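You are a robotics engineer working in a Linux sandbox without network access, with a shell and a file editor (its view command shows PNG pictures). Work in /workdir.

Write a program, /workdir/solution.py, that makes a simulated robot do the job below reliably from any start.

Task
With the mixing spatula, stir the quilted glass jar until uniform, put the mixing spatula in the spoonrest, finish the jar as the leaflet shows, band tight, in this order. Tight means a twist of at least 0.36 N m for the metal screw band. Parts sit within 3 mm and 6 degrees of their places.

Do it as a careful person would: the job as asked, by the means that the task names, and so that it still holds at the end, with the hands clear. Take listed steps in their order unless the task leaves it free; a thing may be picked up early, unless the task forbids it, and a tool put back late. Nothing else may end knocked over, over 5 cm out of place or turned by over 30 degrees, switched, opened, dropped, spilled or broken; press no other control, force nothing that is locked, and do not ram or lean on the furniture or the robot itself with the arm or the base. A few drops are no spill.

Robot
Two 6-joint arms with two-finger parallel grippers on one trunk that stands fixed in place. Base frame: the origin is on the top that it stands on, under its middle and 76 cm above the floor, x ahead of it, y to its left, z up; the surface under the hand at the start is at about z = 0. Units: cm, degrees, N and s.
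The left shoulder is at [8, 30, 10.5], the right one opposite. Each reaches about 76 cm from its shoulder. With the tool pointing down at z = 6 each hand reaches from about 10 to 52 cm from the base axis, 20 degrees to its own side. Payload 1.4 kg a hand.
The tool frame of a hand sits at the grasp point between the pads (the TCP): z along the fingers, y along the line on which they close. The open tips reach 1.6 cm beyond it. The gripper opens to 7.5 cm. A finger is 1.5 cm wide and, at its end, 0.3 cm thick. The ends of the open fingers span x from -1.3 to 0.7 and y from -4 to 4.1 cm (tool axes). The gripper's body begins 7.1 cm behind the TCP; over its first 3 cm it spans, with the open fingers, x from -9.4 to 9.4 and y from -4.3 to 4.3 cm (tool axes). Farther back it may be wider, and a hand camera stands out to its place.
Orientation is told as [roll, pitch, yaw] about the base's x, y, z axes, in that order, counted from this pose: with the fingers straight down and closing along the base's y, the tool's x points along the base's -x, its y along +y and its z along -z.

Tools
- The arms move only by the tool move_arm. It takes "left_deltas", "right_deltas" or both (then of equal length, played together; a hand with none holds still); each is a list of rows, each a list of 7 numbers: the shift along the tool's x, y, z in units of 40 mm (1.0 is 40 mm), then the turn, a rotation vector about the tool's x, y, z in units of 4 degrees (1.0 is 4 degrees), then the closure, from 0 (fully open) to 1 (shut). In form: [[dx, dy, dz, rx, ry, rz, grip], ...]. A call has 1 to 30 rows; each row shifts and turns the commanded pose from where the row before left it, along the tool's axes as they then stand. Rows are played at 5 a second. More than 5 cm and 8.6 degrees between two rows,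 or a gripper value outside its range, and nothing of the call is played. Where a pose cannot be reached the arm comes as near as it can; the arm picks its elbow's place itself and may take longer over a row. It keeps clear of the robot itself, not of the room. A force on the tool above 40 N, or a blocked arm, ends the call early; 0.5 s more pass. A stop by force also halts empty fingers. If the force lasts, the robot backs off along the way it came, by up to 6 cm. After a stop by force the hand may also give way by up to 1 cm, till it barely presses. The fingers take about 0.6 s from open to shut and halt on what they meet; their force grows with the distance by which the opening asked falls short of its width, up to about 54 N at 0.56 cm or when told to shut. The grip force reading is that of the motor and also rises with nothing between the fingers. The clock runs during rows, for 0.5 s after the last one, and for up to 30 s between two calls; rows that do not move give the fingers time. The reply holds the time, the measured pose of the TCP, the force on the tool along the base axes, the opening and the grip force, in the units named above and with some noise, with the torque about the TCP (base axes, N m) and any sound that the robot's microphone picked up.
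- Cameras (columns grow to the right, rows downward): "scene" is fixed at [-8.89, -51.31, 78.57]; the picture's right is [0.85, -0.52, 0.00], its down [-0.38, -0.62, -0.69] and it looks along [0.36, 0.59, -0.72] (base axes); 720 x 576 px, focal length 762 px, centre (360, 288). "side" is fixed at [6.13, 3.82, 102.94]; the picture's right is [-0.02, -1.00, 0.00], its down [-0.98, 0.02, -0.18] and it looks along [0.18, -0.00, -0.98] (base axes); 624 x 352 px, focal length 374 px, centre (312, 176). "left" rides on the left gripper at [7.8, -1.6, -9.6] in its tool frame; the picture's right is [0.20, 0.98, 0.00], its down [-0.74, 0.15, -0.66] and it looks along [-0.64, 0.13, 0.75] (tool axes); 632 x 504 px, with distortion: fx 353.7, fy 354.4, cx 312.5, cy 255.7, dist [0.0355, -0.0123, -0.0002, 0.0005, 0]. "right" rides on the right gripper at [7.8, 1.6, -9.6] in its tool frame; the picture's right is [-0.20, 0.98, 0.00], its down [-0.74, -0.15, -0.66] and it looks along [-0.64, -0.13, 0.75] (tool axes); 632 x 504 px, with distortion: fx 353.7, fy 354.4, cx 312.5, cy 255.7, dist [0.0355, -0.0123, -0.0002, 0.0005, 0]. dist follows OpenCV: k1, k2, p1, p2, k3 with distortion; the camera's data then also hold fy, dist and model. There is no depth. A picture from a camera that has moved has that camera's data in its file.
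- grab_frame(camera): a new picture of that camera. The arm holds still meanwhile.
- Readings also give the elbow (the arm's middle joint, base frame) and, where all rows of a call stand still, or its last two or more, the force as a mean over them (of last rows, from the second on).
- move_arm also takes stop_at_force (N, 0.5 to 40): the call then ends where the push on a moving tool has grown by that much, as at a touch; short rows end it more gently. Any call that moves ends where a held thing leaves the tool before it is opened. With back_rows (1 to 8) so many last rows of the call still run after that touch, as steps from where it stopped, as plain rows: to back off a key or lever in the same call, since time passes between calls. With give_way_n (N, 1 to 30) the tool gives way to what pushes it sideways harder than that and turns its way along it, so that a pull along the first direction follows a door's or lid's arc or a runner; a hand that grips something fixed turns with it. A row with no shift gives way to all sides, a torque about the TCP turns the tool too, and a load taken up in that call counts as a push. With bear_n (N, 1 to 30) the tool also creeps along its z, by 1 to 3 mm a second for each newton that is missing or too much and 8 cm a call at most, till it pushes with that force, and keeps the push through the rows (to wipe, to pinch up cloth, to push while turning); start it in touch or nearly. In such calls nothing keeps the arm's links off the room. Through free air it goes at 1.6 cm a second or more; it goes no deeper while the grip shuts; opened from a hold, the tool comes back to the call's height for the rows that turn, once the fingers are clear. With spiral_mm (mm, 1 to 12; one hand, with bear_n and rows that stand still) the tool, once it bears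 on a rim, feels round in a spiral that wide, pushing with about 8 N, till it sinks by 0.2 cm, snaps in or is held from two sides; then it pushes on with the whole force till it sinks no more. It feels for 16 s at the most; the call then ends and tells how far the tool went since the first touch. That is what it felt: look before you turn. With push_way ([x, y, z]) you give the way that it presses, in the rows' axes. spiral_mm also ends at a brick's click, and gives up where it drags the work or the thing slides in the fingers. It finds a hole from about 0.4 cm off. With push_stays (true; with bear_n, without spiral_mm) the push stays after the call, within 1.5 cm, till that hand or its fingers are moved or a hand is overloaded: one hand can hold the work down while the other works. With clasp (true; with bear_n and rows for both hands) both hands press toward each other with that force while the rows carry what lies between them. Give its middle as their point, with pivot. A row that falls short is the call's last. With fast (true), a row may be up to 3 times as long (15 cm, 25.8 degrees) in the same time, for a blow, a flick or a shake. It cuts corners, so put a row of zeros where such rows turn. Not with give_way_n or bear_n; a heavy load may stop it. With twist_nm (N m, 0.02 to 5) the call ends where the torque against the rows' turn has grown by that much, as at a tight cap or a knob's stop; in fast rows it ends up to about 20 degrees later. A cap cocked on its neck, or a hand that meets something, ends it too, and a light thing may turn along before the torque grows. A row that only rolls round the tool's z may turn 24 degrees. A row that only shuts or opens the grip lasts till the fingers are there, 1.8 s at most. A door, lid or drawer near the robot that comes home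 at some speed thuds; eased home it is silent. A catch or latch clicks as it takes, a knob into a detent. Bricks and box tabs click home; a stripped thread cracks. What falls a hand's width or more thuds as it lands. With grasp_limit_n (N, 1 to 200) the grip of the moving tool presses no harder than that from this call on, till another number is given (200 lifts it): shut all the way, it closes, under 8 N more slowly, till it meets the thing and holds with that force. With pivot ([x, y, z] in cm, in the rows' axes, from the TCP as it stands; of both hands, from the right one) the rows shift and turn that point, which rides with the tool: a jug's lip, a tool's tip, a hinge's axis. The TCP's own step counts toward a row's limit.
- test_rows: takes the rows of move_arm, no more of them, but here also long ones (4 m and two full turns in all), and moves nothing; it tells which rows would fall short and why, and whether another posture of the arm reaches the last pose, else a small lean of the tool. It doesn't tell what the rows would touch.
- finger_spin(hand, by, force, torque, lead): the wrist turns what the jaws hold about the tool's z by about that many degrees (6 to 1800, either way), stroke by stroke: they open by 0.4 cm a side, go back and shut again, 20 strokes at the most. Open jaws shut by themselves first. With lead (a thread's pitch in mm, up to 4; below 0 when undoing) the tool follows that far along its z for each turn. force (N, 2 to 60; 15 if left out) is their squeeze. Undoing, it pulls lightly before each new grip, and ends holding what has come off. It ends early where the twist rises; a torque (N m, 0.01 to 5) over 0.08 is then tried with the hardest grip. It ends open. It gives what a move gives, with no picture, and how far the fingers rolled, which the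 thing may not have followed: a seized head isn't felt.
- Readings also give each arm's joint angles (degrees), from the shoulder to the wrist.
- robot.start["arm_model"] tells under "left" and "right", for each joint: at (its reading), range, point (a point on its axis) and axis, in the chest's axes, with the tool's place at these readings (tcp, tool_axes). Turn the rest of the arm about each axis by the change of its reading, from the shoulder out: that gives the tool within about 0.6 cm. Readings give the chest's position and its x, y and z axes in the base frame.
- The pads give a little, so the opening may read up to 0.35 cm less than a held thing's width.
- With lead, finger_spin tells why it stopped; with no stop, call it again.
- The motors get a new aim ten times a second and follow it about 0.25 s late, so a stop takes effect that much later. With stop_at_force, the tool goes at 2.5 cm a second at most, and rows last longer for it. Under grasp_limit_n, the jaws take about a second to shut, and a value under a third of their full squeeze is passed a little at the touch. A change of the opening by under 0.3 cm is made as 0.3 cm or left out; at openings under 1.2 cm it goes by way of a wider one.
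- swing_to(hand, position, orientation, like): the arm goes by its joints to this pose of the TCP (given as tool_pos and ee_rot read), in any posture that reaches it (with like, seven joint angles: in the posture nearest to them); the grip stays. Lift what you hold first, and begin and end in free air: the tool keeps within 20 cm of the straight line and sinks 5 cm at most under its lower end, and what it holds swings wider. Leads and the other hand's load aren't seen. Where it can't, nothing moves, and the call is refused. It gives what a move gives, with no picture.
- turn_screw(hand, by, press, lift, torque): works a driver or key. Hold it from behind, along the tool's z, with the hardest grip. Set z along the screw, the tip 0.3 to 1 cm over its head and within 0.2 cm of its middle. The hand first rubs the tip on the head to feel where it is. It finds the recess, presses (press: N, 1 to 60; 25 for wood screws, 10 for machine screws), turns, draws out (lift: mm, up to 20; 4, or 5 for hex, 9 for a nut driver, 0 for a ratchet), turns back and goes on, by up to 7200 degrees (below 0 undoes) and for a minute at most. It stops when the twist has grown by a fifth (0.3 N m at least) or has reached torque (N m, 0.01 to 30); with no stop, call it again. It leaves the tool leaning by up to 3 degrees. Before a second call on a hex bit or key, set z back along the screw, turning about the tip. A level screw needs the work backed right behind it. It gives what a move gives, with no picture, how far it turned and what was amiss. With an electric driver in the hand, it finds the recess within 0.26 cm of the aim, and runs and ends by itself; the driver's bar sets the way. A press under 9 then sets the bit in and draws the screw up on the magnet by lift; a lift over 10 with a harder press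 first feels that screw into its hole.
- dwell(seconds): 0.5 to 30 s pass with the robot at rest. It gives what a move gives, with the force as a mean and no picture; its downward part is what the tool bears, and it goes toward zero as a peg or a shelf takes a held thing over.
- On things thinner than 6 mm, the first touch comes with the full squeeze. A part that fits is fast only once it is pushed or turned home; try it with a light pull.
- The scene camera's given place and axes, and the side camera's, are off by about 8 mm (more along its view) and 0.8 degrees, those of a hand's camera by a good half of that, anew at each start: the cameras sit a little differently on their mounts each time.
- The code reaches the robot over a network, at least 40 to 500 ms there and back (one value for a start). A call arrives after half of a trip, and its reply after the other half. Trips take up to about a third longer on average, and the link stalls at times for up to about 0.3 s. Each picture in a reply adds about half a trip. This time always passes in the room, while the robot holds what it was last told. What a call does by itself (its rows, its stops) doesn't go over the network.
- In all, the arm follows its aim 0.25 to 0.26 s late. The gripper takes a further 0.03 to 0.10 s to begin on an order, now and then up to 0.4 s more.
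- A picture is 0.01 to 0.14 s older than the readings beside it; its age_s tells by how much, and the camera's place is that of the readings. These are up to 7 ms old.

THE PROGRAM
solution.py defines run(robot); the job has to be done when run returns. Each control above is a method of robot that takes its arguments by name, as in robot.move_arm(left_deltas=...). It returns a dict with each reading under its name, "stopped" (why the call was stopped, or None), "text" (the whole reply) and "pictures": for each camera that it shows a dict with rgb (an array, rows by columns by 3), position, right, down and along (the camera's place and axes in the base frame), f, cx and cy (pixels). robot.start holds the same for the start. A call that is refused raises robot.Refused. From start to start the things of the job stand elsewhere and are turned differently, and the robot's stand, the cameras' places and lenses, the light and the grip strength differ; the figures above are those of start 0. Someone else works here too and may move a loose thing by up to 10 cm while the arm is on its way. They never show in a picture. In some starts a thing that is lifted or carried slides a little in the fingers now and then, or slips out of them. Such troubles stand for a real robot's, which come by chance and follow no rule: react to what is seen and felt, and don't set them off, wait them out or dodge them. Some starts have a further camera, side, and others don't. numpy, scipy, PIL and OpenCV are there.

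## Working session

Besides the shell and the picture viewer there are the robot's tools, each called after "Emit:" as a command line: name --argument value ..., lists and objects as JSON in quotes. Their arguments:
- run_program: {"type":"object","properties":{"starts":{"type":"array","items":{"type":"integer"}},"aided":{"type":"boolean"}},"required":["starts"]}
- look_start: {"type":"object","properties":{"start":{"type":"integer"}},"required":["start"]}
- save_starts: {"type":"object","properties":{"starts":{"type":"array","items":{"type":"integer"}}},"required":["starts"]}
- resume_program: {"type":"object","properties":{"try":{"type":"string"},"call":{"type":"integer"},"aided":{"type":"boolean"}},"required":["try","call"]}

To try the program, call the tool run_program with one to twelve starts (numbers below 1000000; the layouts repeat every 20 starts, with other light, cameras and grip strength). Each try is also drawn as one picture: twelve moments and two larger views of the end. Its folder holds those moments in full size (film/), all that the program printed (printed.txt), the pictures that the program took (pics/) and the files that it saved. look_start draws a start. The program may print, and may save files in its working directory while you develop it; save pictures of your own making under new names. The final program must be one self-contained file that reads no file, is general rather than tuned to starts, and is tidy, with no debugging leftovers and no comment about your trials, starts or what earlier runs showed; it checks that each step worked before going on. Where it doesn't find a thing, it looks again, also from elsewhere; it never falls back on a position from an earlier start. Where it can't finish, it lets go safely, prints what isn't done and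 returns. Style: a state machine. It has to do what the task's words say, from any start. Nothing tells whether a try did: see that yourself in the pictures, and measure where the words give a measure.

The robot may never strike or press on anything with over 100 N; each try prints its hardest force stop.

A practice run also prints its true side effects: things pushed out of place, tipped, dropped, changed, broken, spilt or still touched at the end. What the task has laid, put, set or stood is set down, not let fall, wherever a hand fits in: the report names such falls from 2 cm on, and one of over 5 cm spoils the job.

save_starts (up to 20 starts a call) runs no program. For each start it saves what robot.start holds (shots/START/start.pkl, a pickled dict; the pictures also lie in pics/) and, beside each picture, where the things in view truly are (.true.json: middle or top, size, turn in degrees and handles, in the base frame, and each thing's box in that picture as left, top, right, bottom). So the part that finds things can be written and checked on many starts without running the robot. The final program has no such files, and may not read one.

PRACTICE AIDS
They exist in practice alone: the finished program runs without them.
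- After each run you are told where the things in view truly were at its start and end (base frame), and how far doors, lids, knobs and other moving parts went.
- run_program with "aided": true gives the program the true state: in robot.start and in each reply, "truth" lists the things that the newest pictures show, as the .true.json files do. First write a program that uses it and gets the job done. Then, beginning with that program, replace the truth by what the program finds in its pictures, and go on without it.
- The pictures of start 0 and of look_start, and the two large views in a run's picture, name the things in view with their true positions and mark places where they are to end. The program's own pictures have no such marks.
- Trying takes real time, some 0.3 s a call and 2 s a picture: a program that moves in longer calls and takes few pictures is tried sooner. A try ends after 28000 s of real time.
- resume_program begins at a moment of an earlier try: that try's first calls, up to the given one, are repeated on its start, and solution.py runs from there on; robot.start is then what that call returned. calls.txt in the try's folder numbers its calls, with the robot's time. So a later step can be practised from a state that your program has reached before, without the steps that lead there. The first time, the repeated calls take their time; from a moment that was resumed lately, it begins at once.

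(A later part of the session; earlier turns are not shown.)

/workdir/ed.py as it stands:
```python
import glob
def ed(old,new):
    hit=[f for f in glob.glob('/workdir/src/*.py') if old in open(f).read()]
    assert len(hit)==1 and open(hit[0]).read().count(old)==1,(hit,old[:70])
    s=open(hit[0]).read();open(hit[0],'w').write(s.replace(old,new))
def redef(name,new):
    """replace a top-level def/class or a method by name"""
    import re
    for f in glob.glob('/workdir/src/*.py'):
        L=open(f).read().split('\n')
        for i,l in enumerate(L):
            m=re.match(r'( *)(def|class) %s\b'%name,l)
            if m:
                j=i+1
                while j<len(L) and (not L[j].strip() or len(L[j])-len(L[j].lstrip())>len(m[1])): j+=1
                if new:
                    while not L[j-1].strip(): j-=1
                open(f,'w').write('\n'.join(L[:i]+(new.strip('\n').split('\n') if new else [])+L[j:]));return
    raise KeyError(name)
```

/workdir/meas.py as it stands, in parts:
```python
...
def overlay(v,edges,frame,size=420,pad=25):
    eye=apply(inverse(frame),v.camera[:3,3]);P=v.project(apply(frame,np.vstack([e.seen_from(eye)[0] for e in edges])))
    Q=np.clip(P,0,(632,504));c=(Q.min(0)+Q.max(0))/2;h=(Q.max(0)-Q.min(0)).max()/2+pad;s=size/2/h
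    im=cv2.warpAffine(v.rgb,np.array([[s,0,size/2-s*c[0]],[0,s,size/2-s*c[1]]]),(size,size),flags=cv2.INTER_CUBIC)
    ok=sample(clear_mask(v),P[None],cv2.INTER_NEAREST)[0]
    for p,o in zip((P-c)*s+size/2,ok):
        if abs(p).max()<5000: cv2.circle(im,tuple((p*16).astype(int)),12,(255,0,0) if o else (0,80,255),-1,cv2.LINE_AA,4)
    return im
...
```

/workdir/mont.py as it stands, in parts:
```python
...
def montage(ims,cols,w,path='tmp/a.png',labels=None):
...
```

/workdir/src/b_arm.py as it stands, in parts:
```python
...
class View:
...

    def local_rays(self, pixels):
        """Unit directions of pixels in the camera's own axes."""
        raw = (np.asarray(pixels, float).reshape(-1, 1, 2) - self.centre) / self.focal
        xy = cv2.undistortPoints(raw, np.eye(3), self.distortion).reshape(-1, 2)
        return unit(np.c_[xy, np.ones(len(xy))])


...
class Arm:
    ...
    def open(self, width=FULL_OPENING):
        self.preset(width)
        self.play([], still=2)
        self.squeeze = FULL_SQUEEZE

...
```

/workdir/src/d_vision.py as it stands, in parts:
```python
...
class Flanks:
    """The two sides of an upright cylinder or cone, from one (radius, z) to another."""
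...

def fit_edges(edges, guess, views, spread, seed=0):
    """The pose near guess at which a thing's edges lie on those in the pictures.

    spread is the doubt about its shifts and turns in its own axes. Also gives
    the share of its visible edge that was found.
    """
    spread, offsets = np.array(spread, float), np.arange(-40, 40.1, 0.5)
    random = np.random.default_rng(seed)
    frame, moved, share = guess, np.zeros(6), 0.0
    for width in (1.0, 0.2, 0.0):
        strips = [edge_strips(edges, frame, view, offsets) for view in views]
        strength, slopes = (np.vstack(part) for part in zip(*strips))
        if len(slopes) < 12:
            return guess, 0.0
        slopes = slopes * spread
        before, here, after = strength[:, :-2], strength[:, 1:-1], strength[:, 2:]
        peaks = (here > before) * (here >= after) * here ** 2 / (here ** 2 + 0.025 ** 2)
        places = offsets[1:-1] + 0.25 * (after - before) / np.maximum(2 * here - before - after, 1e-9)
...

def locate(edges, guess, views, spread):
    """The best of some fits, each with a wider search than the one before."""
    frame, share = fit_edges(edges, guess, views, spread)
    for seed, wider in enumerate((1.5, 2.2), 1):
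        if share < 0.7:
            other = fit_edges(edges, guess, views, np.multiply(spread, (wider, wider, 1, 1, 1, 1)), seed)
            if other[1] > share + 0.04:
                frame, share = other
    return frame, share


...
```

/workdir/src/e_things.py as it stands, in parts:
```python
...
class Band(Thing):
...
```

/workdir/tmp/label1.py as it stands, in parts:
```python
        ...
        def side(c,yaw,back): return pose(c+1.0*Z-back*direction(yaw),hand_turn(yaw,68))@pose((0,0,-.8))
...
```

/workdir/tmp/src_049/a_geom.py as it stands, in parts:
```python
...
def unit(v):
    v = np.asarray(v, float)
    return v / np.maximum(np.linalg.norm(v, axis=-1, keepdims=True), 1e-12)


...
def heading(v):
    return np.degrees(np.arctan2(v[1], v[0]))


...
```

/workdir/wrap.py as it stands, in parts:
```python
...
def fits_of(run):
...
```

View /workdir/tmp/a.png

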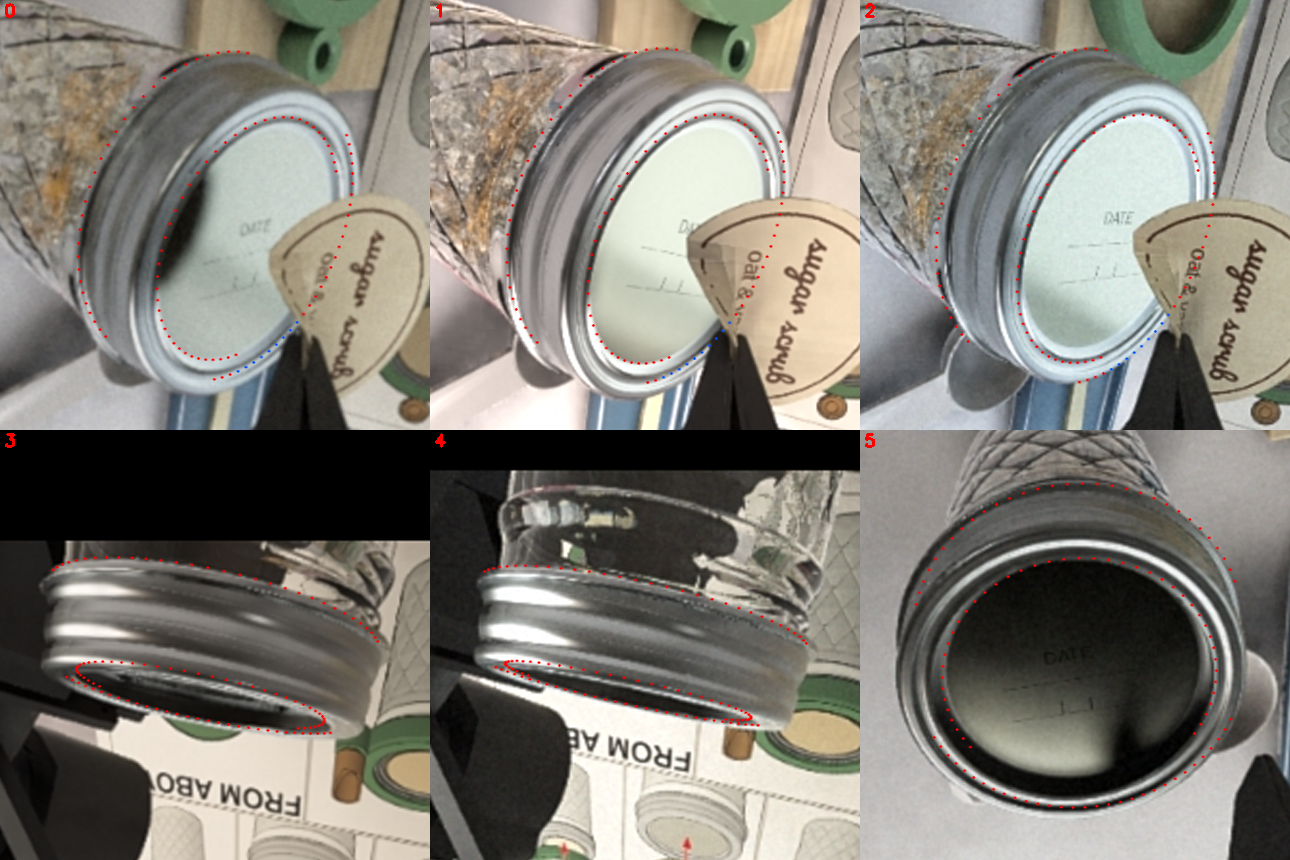

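```bash
cd /workdir && nproc && python - <<'E'
from ed import *
redef('Circle','''
class Circle:
    """A level circular edge, or the outline of a ring that is rounded with radius tube.

    arc limits it to a range of angles from the viewer's side.
    """

    def __init__(self, radius, z, y=0.0, arc=(0, 180), tube=0.0):
        self.radius, self.centre, self.arc, self.tube = radius, np.array([0, y, z]), arc, tube

    def seen_from(self, eye):
        angles = np.linspace(-180, 180, int(14 + 18 * self.radius), endpoint=False)
        angles = angles[(np.abs(angles) >= self.arc[0]) & (np.abs(angles) <= self.arc[1])]
        angles = np.radians(angles + heading(eye - self.centre))
        outward = np.c_[np.cos(angles), np.sin(angles), 0 * angles]
        points, tangents = self.centre + self.radius * outward, np.cross(Z, outward)
        return points + self.tube * unit(np.cross(tangents, eye - points)), tangents
''')
E
cat > tmp/bandfit.py <<'E'
import sys; sys.path.insert(0,'/workdir')
from wrap import *
D=[]
for run in ['056_start%d'%s for s in (12,17,18,19,5,14,15)]+['049_start0']:
    fits,V=fits_of(run)
    for k,f in enumerate(fits):
        if f['name']=='band' and f['by']!='find' and f['q']>.5 and not f['truth'].get('tilt',0)>2:
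            f['v']=[V[n] for n in f['views']];f['run']=run;f['k']=k;f['on']=9<f['truth']['centre'][2]<10.5;D.append(f)
def model(p,on):
    e=[Circle(p[0],1.6,arc=(0,120)),Circle(p[1],p[2],arc=(80,180),tube=p[3]),Circle(p[4],p[5],arc=(0,85),tube=p[6]),Flanks((p[7],.5),(p[7],1.3))]
    return e+[Circle(2.64,p[8],arc=(60,180))]*(on and len(p)>8)
if __name__=='__main__':
    p=[2.87,3.4,1.38,.22,3.56,.12,.12,3.6,1.35]
    ims=[]
    for s,k in ((5,54),(14,52),(18,48),(17,45),(19,42),(19,40)):
        f=[f for f in D if f['run'].endswith('t%d'%s) and f['k']==k][0]
        e=model(p,f['truth']['centre'][2]<9.9);F,q=locate(e,f['guess'],f['v'],f['spread']);print(F[:3,3],f['F'][:3,3],round(q,2),round(f['q'],2))
        ims+=[overlay(f['v'][0],e,F,430)]
    montage(ims,3,430)
E
python tmp/bandfit.py
```

```text
2
[29.69  5.87  8.81] [30.09  5.81  8.41] 0.49 0.58
[30.78  5.37  8.85] [31.18  5.32  8.4 ] 0.54 0.63
[31.56  5.3   8.67] [31.45  5.24  8.66] 0.54 0.64
[31.35  5.21  8.8 ] [31.83  4.95  8.58] 0.56 0.6
[30.92  4.58  8.96] [30.74  4.42  8.93] 0.63 0.68
[30.43  4.38  8.39] [30.42  4.42  8.52] 0.65 0.62
```

View /workdir/tmp/a.png

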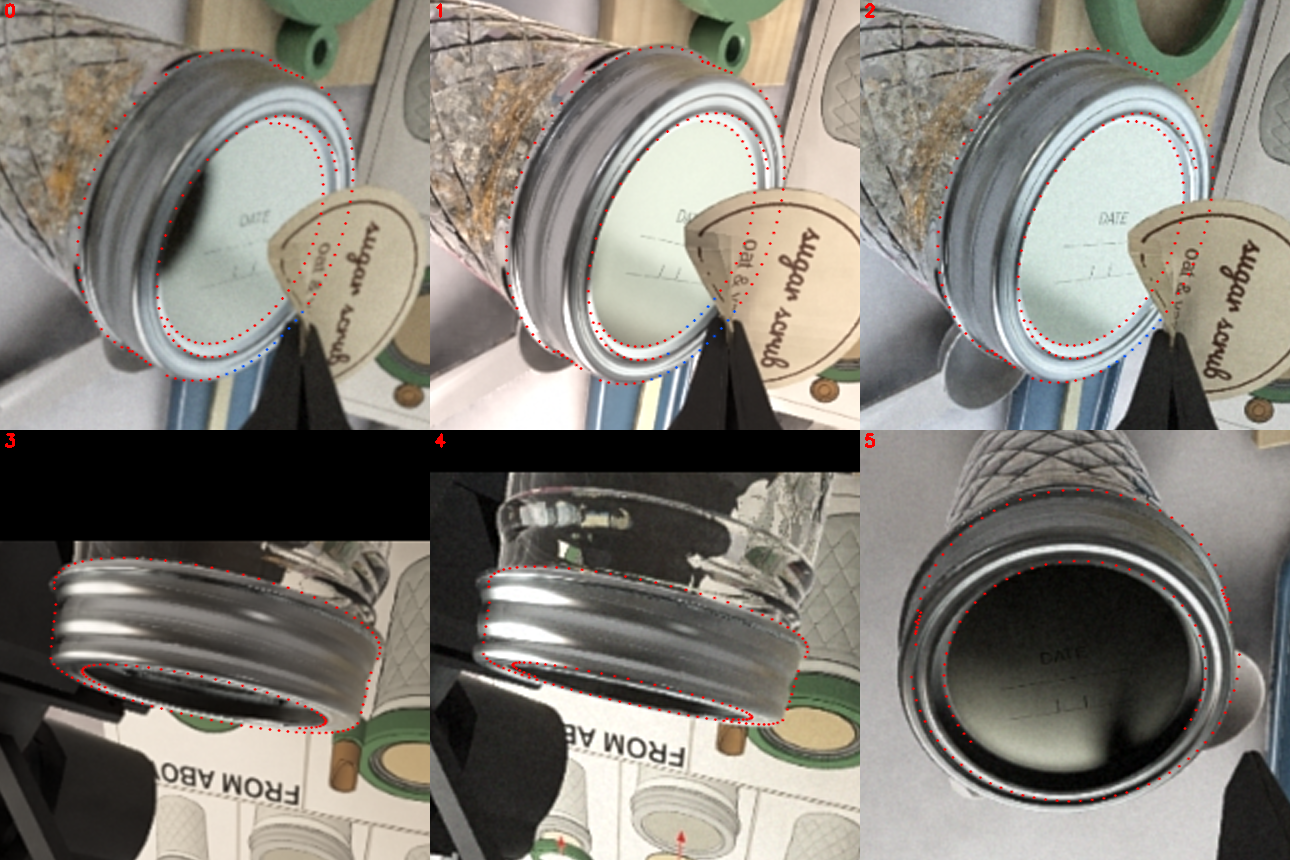

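```bash
cd /workdir && python - <<'E'
from wrap import *
ims=[cv2.imread(f'runs/056_start{s}/faces.png') for s in (12,17,18,19,5,14)]
im=np.vstack([np.hstack(ims[i:i+2]) for i in (0,2,4)]);cv2.imwrite('tmp/a.png',cv2.resize(im,None,fx=1.5,fy=1.5))
E
```

```text
(no output)
```

View /workdir/tmp/a.png

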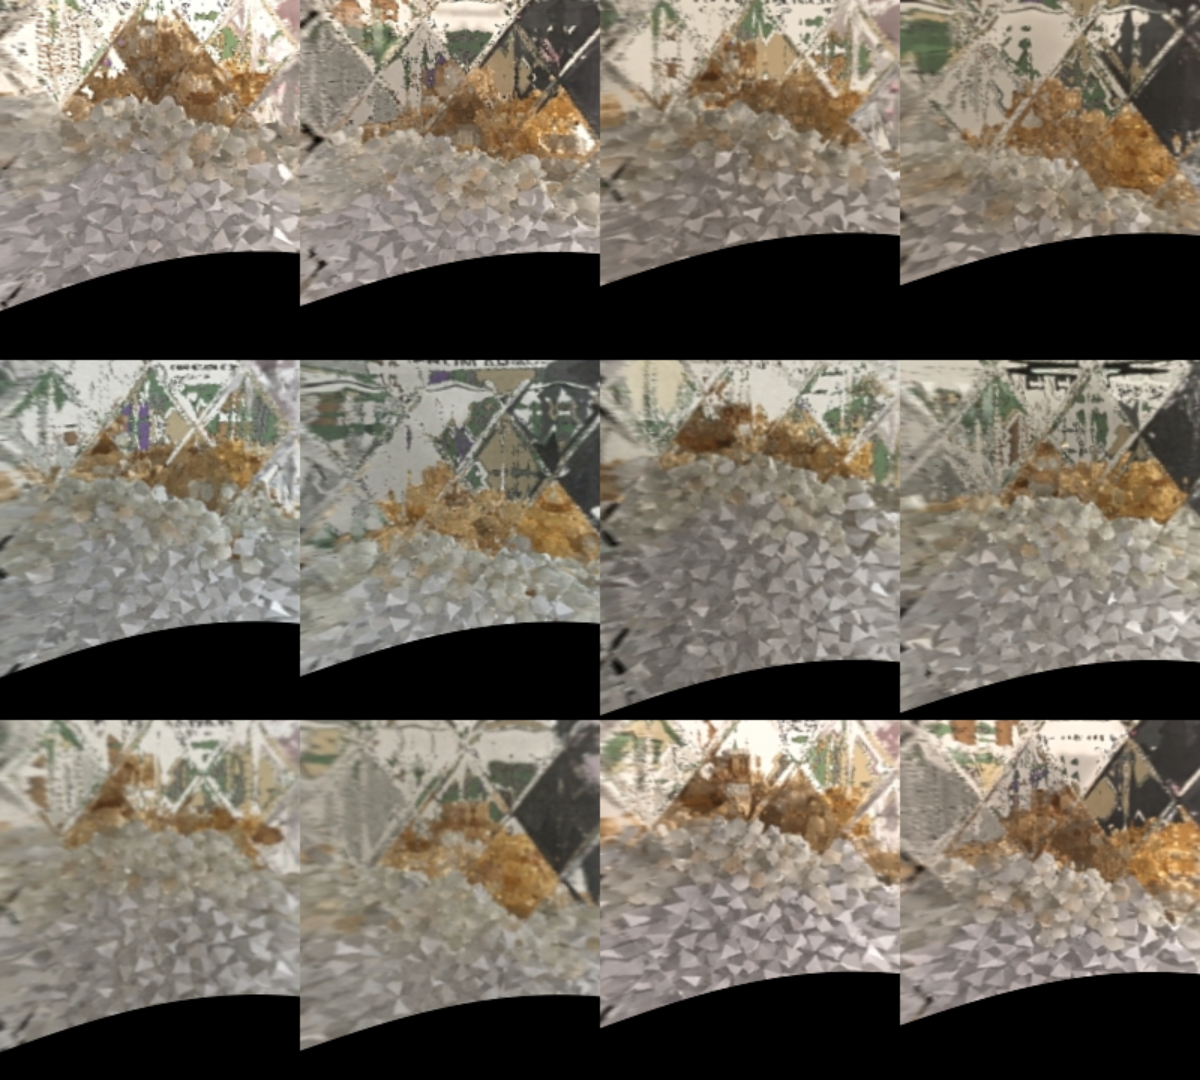

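```bash
cd /workdir
cat > tmp/bandopt.py <<'E'
import sys; sys.path[:0]=['/workdir','/workdir/tmp']
from bandfit import *
import inspect
src=open('/workdir/src/d_vision.py').read();a=src.index('def fit_edges');b=src.index('def locate')
exec(src[a:b].replace('def fit_edges','def local').replace('(1.0, 0.2, 0.0)','(0.0,)'))
cache={}
gb=cv2.GaussianBlur
D=[f for f in D if f['by']=='measure' and f['truth']['centre'][2]<10.5];print(len(D))
D=D[::1]
p=np.array([2.87,3.4,1.38,.22,3.56,.12,.12,3.6,1.35])
on=lambda f:9<f['truth']['centre'][2]<9.9
def full(p):
    for f in D: f['G'],f['g']=max((fit_edges(model(p,on(f)),g,f['v'],f['spread'],i) for i,g in enumerate((f['guess'],f['F']))),key=lambda r:r[1])
    return np.mean([f['g'] for f in D])
def sc(p): return np.mean([local(model(p,on(f)),f['G'],f['v'],f['spread'])[1] for f in D])
print('old',np.mean([f['q'] for f in D]))
for rnd,st in enumerate((.06,.04,.02)):
    print(full(p),p,flush=True);s=sc(p)
    for d in [np.eye(9)[i] for i in (0,1,2,3,4,5,6,8)]+[np.array([0,-1,-1,1.3,0,0,0,0,0])]:
        for sg in (1,-1):
            while (t:=sc(p+sg*st*d))>s+.0005: s=t;p=p+sg*st*d
print(full(p),p.round(3))
E
timeout 560 python tmp/bandopt.py
```

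```text
68
old 0.6971815673594735
0.6415906305175918 [2.87 3.4  1.38 0.22 3.56 0.12 0.12 3.6  1.35]
0.6651608378189524 [2.87 3.4  1.44 0.14 3.62 0.18 0.12 3.6  1.41]
0.6651608378189524 [2.87 3.4  1.44 0.14 3.62 0.18 0.12 3.6  1.41]
0.6675782501101126 [2.87 3.42 1.44 0.14 3.62 0.18 0.12 3.6  1.43]
```

```bash
cd /workdir && cat > tmp/bandscale.py <<'E'
import sys; sys.path[:0]=['/workdir','/workdir/tmp']
from bandfit import *
p=np.array([2.87,3.42,1.44,.14,3.62,.18,.12,3.57,1.43])
def scaled(p,k):
    q=p*k;q[[2,5,8]]=1.6+(p[[2,5,8]]-1.6)*k;return q
S=[]
for s in (12,17,18,19,5,14):
    fits,V=fits_of(f'056_start{s}')
    f=max((f for f in fits if f['name']=='band' and f['by']=='find'),key=lambda f:f['q'])
    near=[g['views'][0] for g in fits if g['name']=='band' and g['by']=='measure'][:2]
    S.append((f['F'],[V[n] for n in f['views']+near]))
for k in (.955,.97,.985,1,1.015):
    r=[fit_edges(model(scaled(p,k),0),F,vs,(.15,.15,.15,0,0,0)) for F,vs in S]
    print(k,np.round([q for F,q in r],2),np.mean([q for F,q in r]).round(3),np.round([F[2,3] for F,q in r],2))
E
python tmp/bandscale.py
```

```text
0.955 [0.58 0.55 0.55 0.56 0.54 0.56] 0.557 [ 0.16 -0.45 -0.66 -0.24 -0.09 -0.25]
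0.97 [0.63 0.59 0.59 0.58 0.56 0.6 ] 0.592 [ 0.16 -0.4  -0.53 -0.26 -0.14 -0.07]
0.985 [0.68 0.62 0.61 0.64 0.54 0.69] 0.628 [ 0.12 -0.34 -0.62 -0.19 -0.12 -0.17]
1 [0.61 0.58 0.57 0.62 0.52 0.63] 0.59 [-0.06 -0.3  -0.74 -0.21 -0.28 -0.25]
1.015 [0.55 0.54 0.54 0.51 0.49 0.54] 0.528 [-0.07 -0.52 -0.64 -0.22 -0.36 -0.26]
```

```bash
cd /workdir && cat > tmp/bandcheck.py <<'E'
import sys; sys.path[:0]=['/workdir','/workdir/tmp']
from bandfit import *
new=[Circle(2.83,1.6,arc=(0,120)),Circle(3.37,1.44,arc=(80,180),tube=.14),Circle(3.565,.19,arc=(0,85),tube=.12),Flanks((3.52,.5),(3.52,1.3))]
Ms={'old':Band.edges,'new':new,'groove':new+[Circle(2.6,1.43,arc=(60,180))]}
D=[f for f in D if f['by']=='measure' and f['on'] and f['v'][0].side=='left']
for name,e in Ms.items():
    E={};Q=[]
    for f in D:
        F,q=locate(e,f['guess'],f['v'],f['spread']);Q.append(q);E.setdefault(f['run'],[]).append(F[:3,3]+.8*Z-f['truth']['centre'])
    R=np.vstack([np.array(v)-np.median(v,0) for v in E.values()])
    print(name,len(R),R.std(0).round(2),np.sort(np.linalg.norm(R,axis=1))[-8:].round(2),np.sort(Q)[[0,1,2,-1]].round(2))
    if name!='old':
        for k,v in E.items(): print('   ',k,*[x.round(1) for x in v])
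E
python tmp/bandcheck.py
```

```text
old 25 [0.23 0.13 0.17] [0.33 0.34 0.35 0.38 0.42 0.47 0.63 0.74] [0.55 0.58 0.58 0.73]
new 25 [0.17 0.1  0.17] [0.3  0.38 0.39 0.4  0.42 0.46 0.51 0.6 ] [0.52 0.52 0.54 0.7 ]
    056_start12 [-0.8  1.8  0.1] [-1.   1.9 -0.1] [-0.5  1.6 -0.4]
    056_start17 [-0.1  0.3 -0.2] [ 0.1  0.3 -0.6] [-0.2  0.2 -0.2]
    056_start18 [ 0.6 -0.9 -0.6] [ 0.8 -0.8 -0.5] [ 1.3 -1.  -0.5] [ 0.5 -0.9 -0.3]
    056_start19 [-0.9 -0.3 -0.8] [-0.7 -0.1 -0.3] [-1.1 -0.1 -0.2]
    056_start5 [-1.1  0.2 -0.4] [-0.8  0.6 -0.3] [-1.1  0.4 -0. ] [-1.1  0.4  0.1] [-1.1  0.3 -0. ]
    056_start14 [-0.4  0.2 -0.6] [-0.2  0.5 -0.2] [-0.2  0.3 -0.3]
    049_start0 [-0.   0.2 -0.4] [-0.2  0.2 -0.5] [-0.1  0.2 -0.5] [-0.2  0.2 -0.5]
groove 25 [0.22 0.11 0.23] [0.38 0.45 0.46 0.47 0.51 0.53 0.6  0.7 ] [0.47 0.49 0.5  0.65]
    056_start12 [-0.8  1.8 -0.2] [-1.   2.  -0.1] [-1.   1.7  0.1]
    056_start17 [-0.1  0.2 -0.5] [ 0.2  0.3 -0.4] [-0.2  0.2 -0.2]
    056_start18 [ 0.4 -1.  -0.8] [ 0.8 -0.8 -0.5] [-0.1 -0.7 -0.3] [ 0.5 -0.9 -0.2]
    056_start19 [-1.1 -0.3 -0.8] [-0.6 -0.4 -0.3] [-1.2 -0.1 -0.1]
    056_start5 [-1.1  0.1 -0.6] [-0.9  0.6 -0.3] [-1.2  0.5  0.1] [-1.1  0.4  0.1] [-1.1  0.4  0. ]
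    056_start14 [-0.4  0.2 -0.5] [-0.2  0.5 -0.2] [-0.6  0.4  0.1]
    049_start0 [ 0.4  0.1 -0.6] [-0.3  0.2 -0.4] [-0.1  0.2 -0.5] [-0.2  0.3 -0.5]
```

```bash
cd /workdir && cat > tmp/bandcheck2.py <<'E'
import sys; sys.path[:0]=['/workdir','/workdir/tmp']
from bandfit import *
new=[Circle(2.83,1.6,arc=(0,120)),Circle(3.37,1.44,arc=(80,180),tube=.14),Circle(3.565,.19,arc=(0,85),tube=.12),Flanks((3.52,.5),(3.52,1.3))]
Ms={'old':Band.edges,'new':new,'groove':new+[Circle(2.6,1.43,arc=(60,180))]}
ref={}
for run in {f['run'] for f in D}:
    fits,V=fits_of(run);ref[run]=np.median([f['F'][:3,3]-.1*Z-f['truth']['centre'] for f in fits if f['name']=='lid' and f['by']=='measure' and f['F'][2,3]>9],0)
D=[f for f in D if f['by']=='measure' and f['on'] and f['v'][0].side=='left' and f['v'][0].camera[2,3]>16]
for name,e in Ms.items():
  for sp in ((.3,.3,.25,0,0,0),(.3,.3,.06,0,0,0),(.3,.3,.06,.7,.7,0)):
    R=[];Q=[]
    for f in D:
        G=f['guess'].copy();G[2,3]=f['truth']['centre'][2]-.8+ref[f['run']][2]
        F,q=locate(e,G,f['v'],sp);Q.append(q);R.append(F[:3,3]+.8*Z-f['truth']['centre']-ref[f['run']])
    R=np.array(R)
    print(name,sp,len(R),R.mean(0).round(2),R.std(0).round(2),np.sort(np.linalg.norm(R[:,:2],axis=1))[-5:].round(2),np.sort(Q)[[0,1,2,-1]].round(2))
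E
python tmp/bandcheck2.py
```

```text
old (0.3, 0.3, 0.25, 0, 0, 0) 17 [ 0.04 -0.09 -0.09] [0.08 0.08 0.11] [0.18 0.19 0.21 0.23 0.24] [0.55 0.59 0.61 0.73]
old (0.3, 0.3, 0.06, 0, 0, 0) 17 [-0.   -0.04 -0.02] [0.1  0.11 0.06] [0.17 0.18 0.23 0.25 0.33] [0.55 0.57 0.59 0.72]
old (0.3, 0.3, 0.06, 0.7, 0.7, 0) 17 [-0.02 -0.06 -0.02] [0.08 0.08 0.06] [0.15 0.17 0.17 0.24 0.27] [0.58 0.59 0.61 0.73]
new (0.3, 0.3, 0.25, 0, 0, 0) 17 [-0.05 -0.06 -0.02] [0.09 0.07 0.14] [0.19 0.2  0.21 0.21 0.22] [0.55 0.58 0.61 0.71]
new (0.3, 0.3, 0.06, 0, 0, 0) 17 [-0.05 -0.04  0.02] [0.08 0.07 0.05] [0.15 0.19 0.2  0.21 0.23] [0.54 0.58 0.6  0.69]
new (0.3, 0.3, 0.06, 0.7, 0.7, 0) 17 [-0.06 -0.04  0.01] [0.08 0.07 0.05] [0.17 0.19 0.2  0.21 0.23] [0.56 0.62 0.63 0.7 ]
groove (0.3, 0.3, 0.25, 0, 0, 0) 17 [-0.1  -0.06 -0.07] [0.08 0.09 0.21] [0.21 0.23 0.25 0.25 0.27] [0.49 0.54 0.55 0.65]
groove (0.3, 0.3, 0.06, 0, 0, 0) 17 [-0.07  0.01  0.02] [0.09 0.1  0.06] [0.21 0.22 0.23 0.23 0.24] [0.49 0.54 0.54 0.65]
groove (0.3, 0.3, 0.06, 0.7, 0.7, 0) 17 [-0.07 -0.02  0.  ] [0.09 0.08 0.07] [0.19 0.21 0.22 0.24 0.25] [0.51 0.56 0.57 0.66]
```

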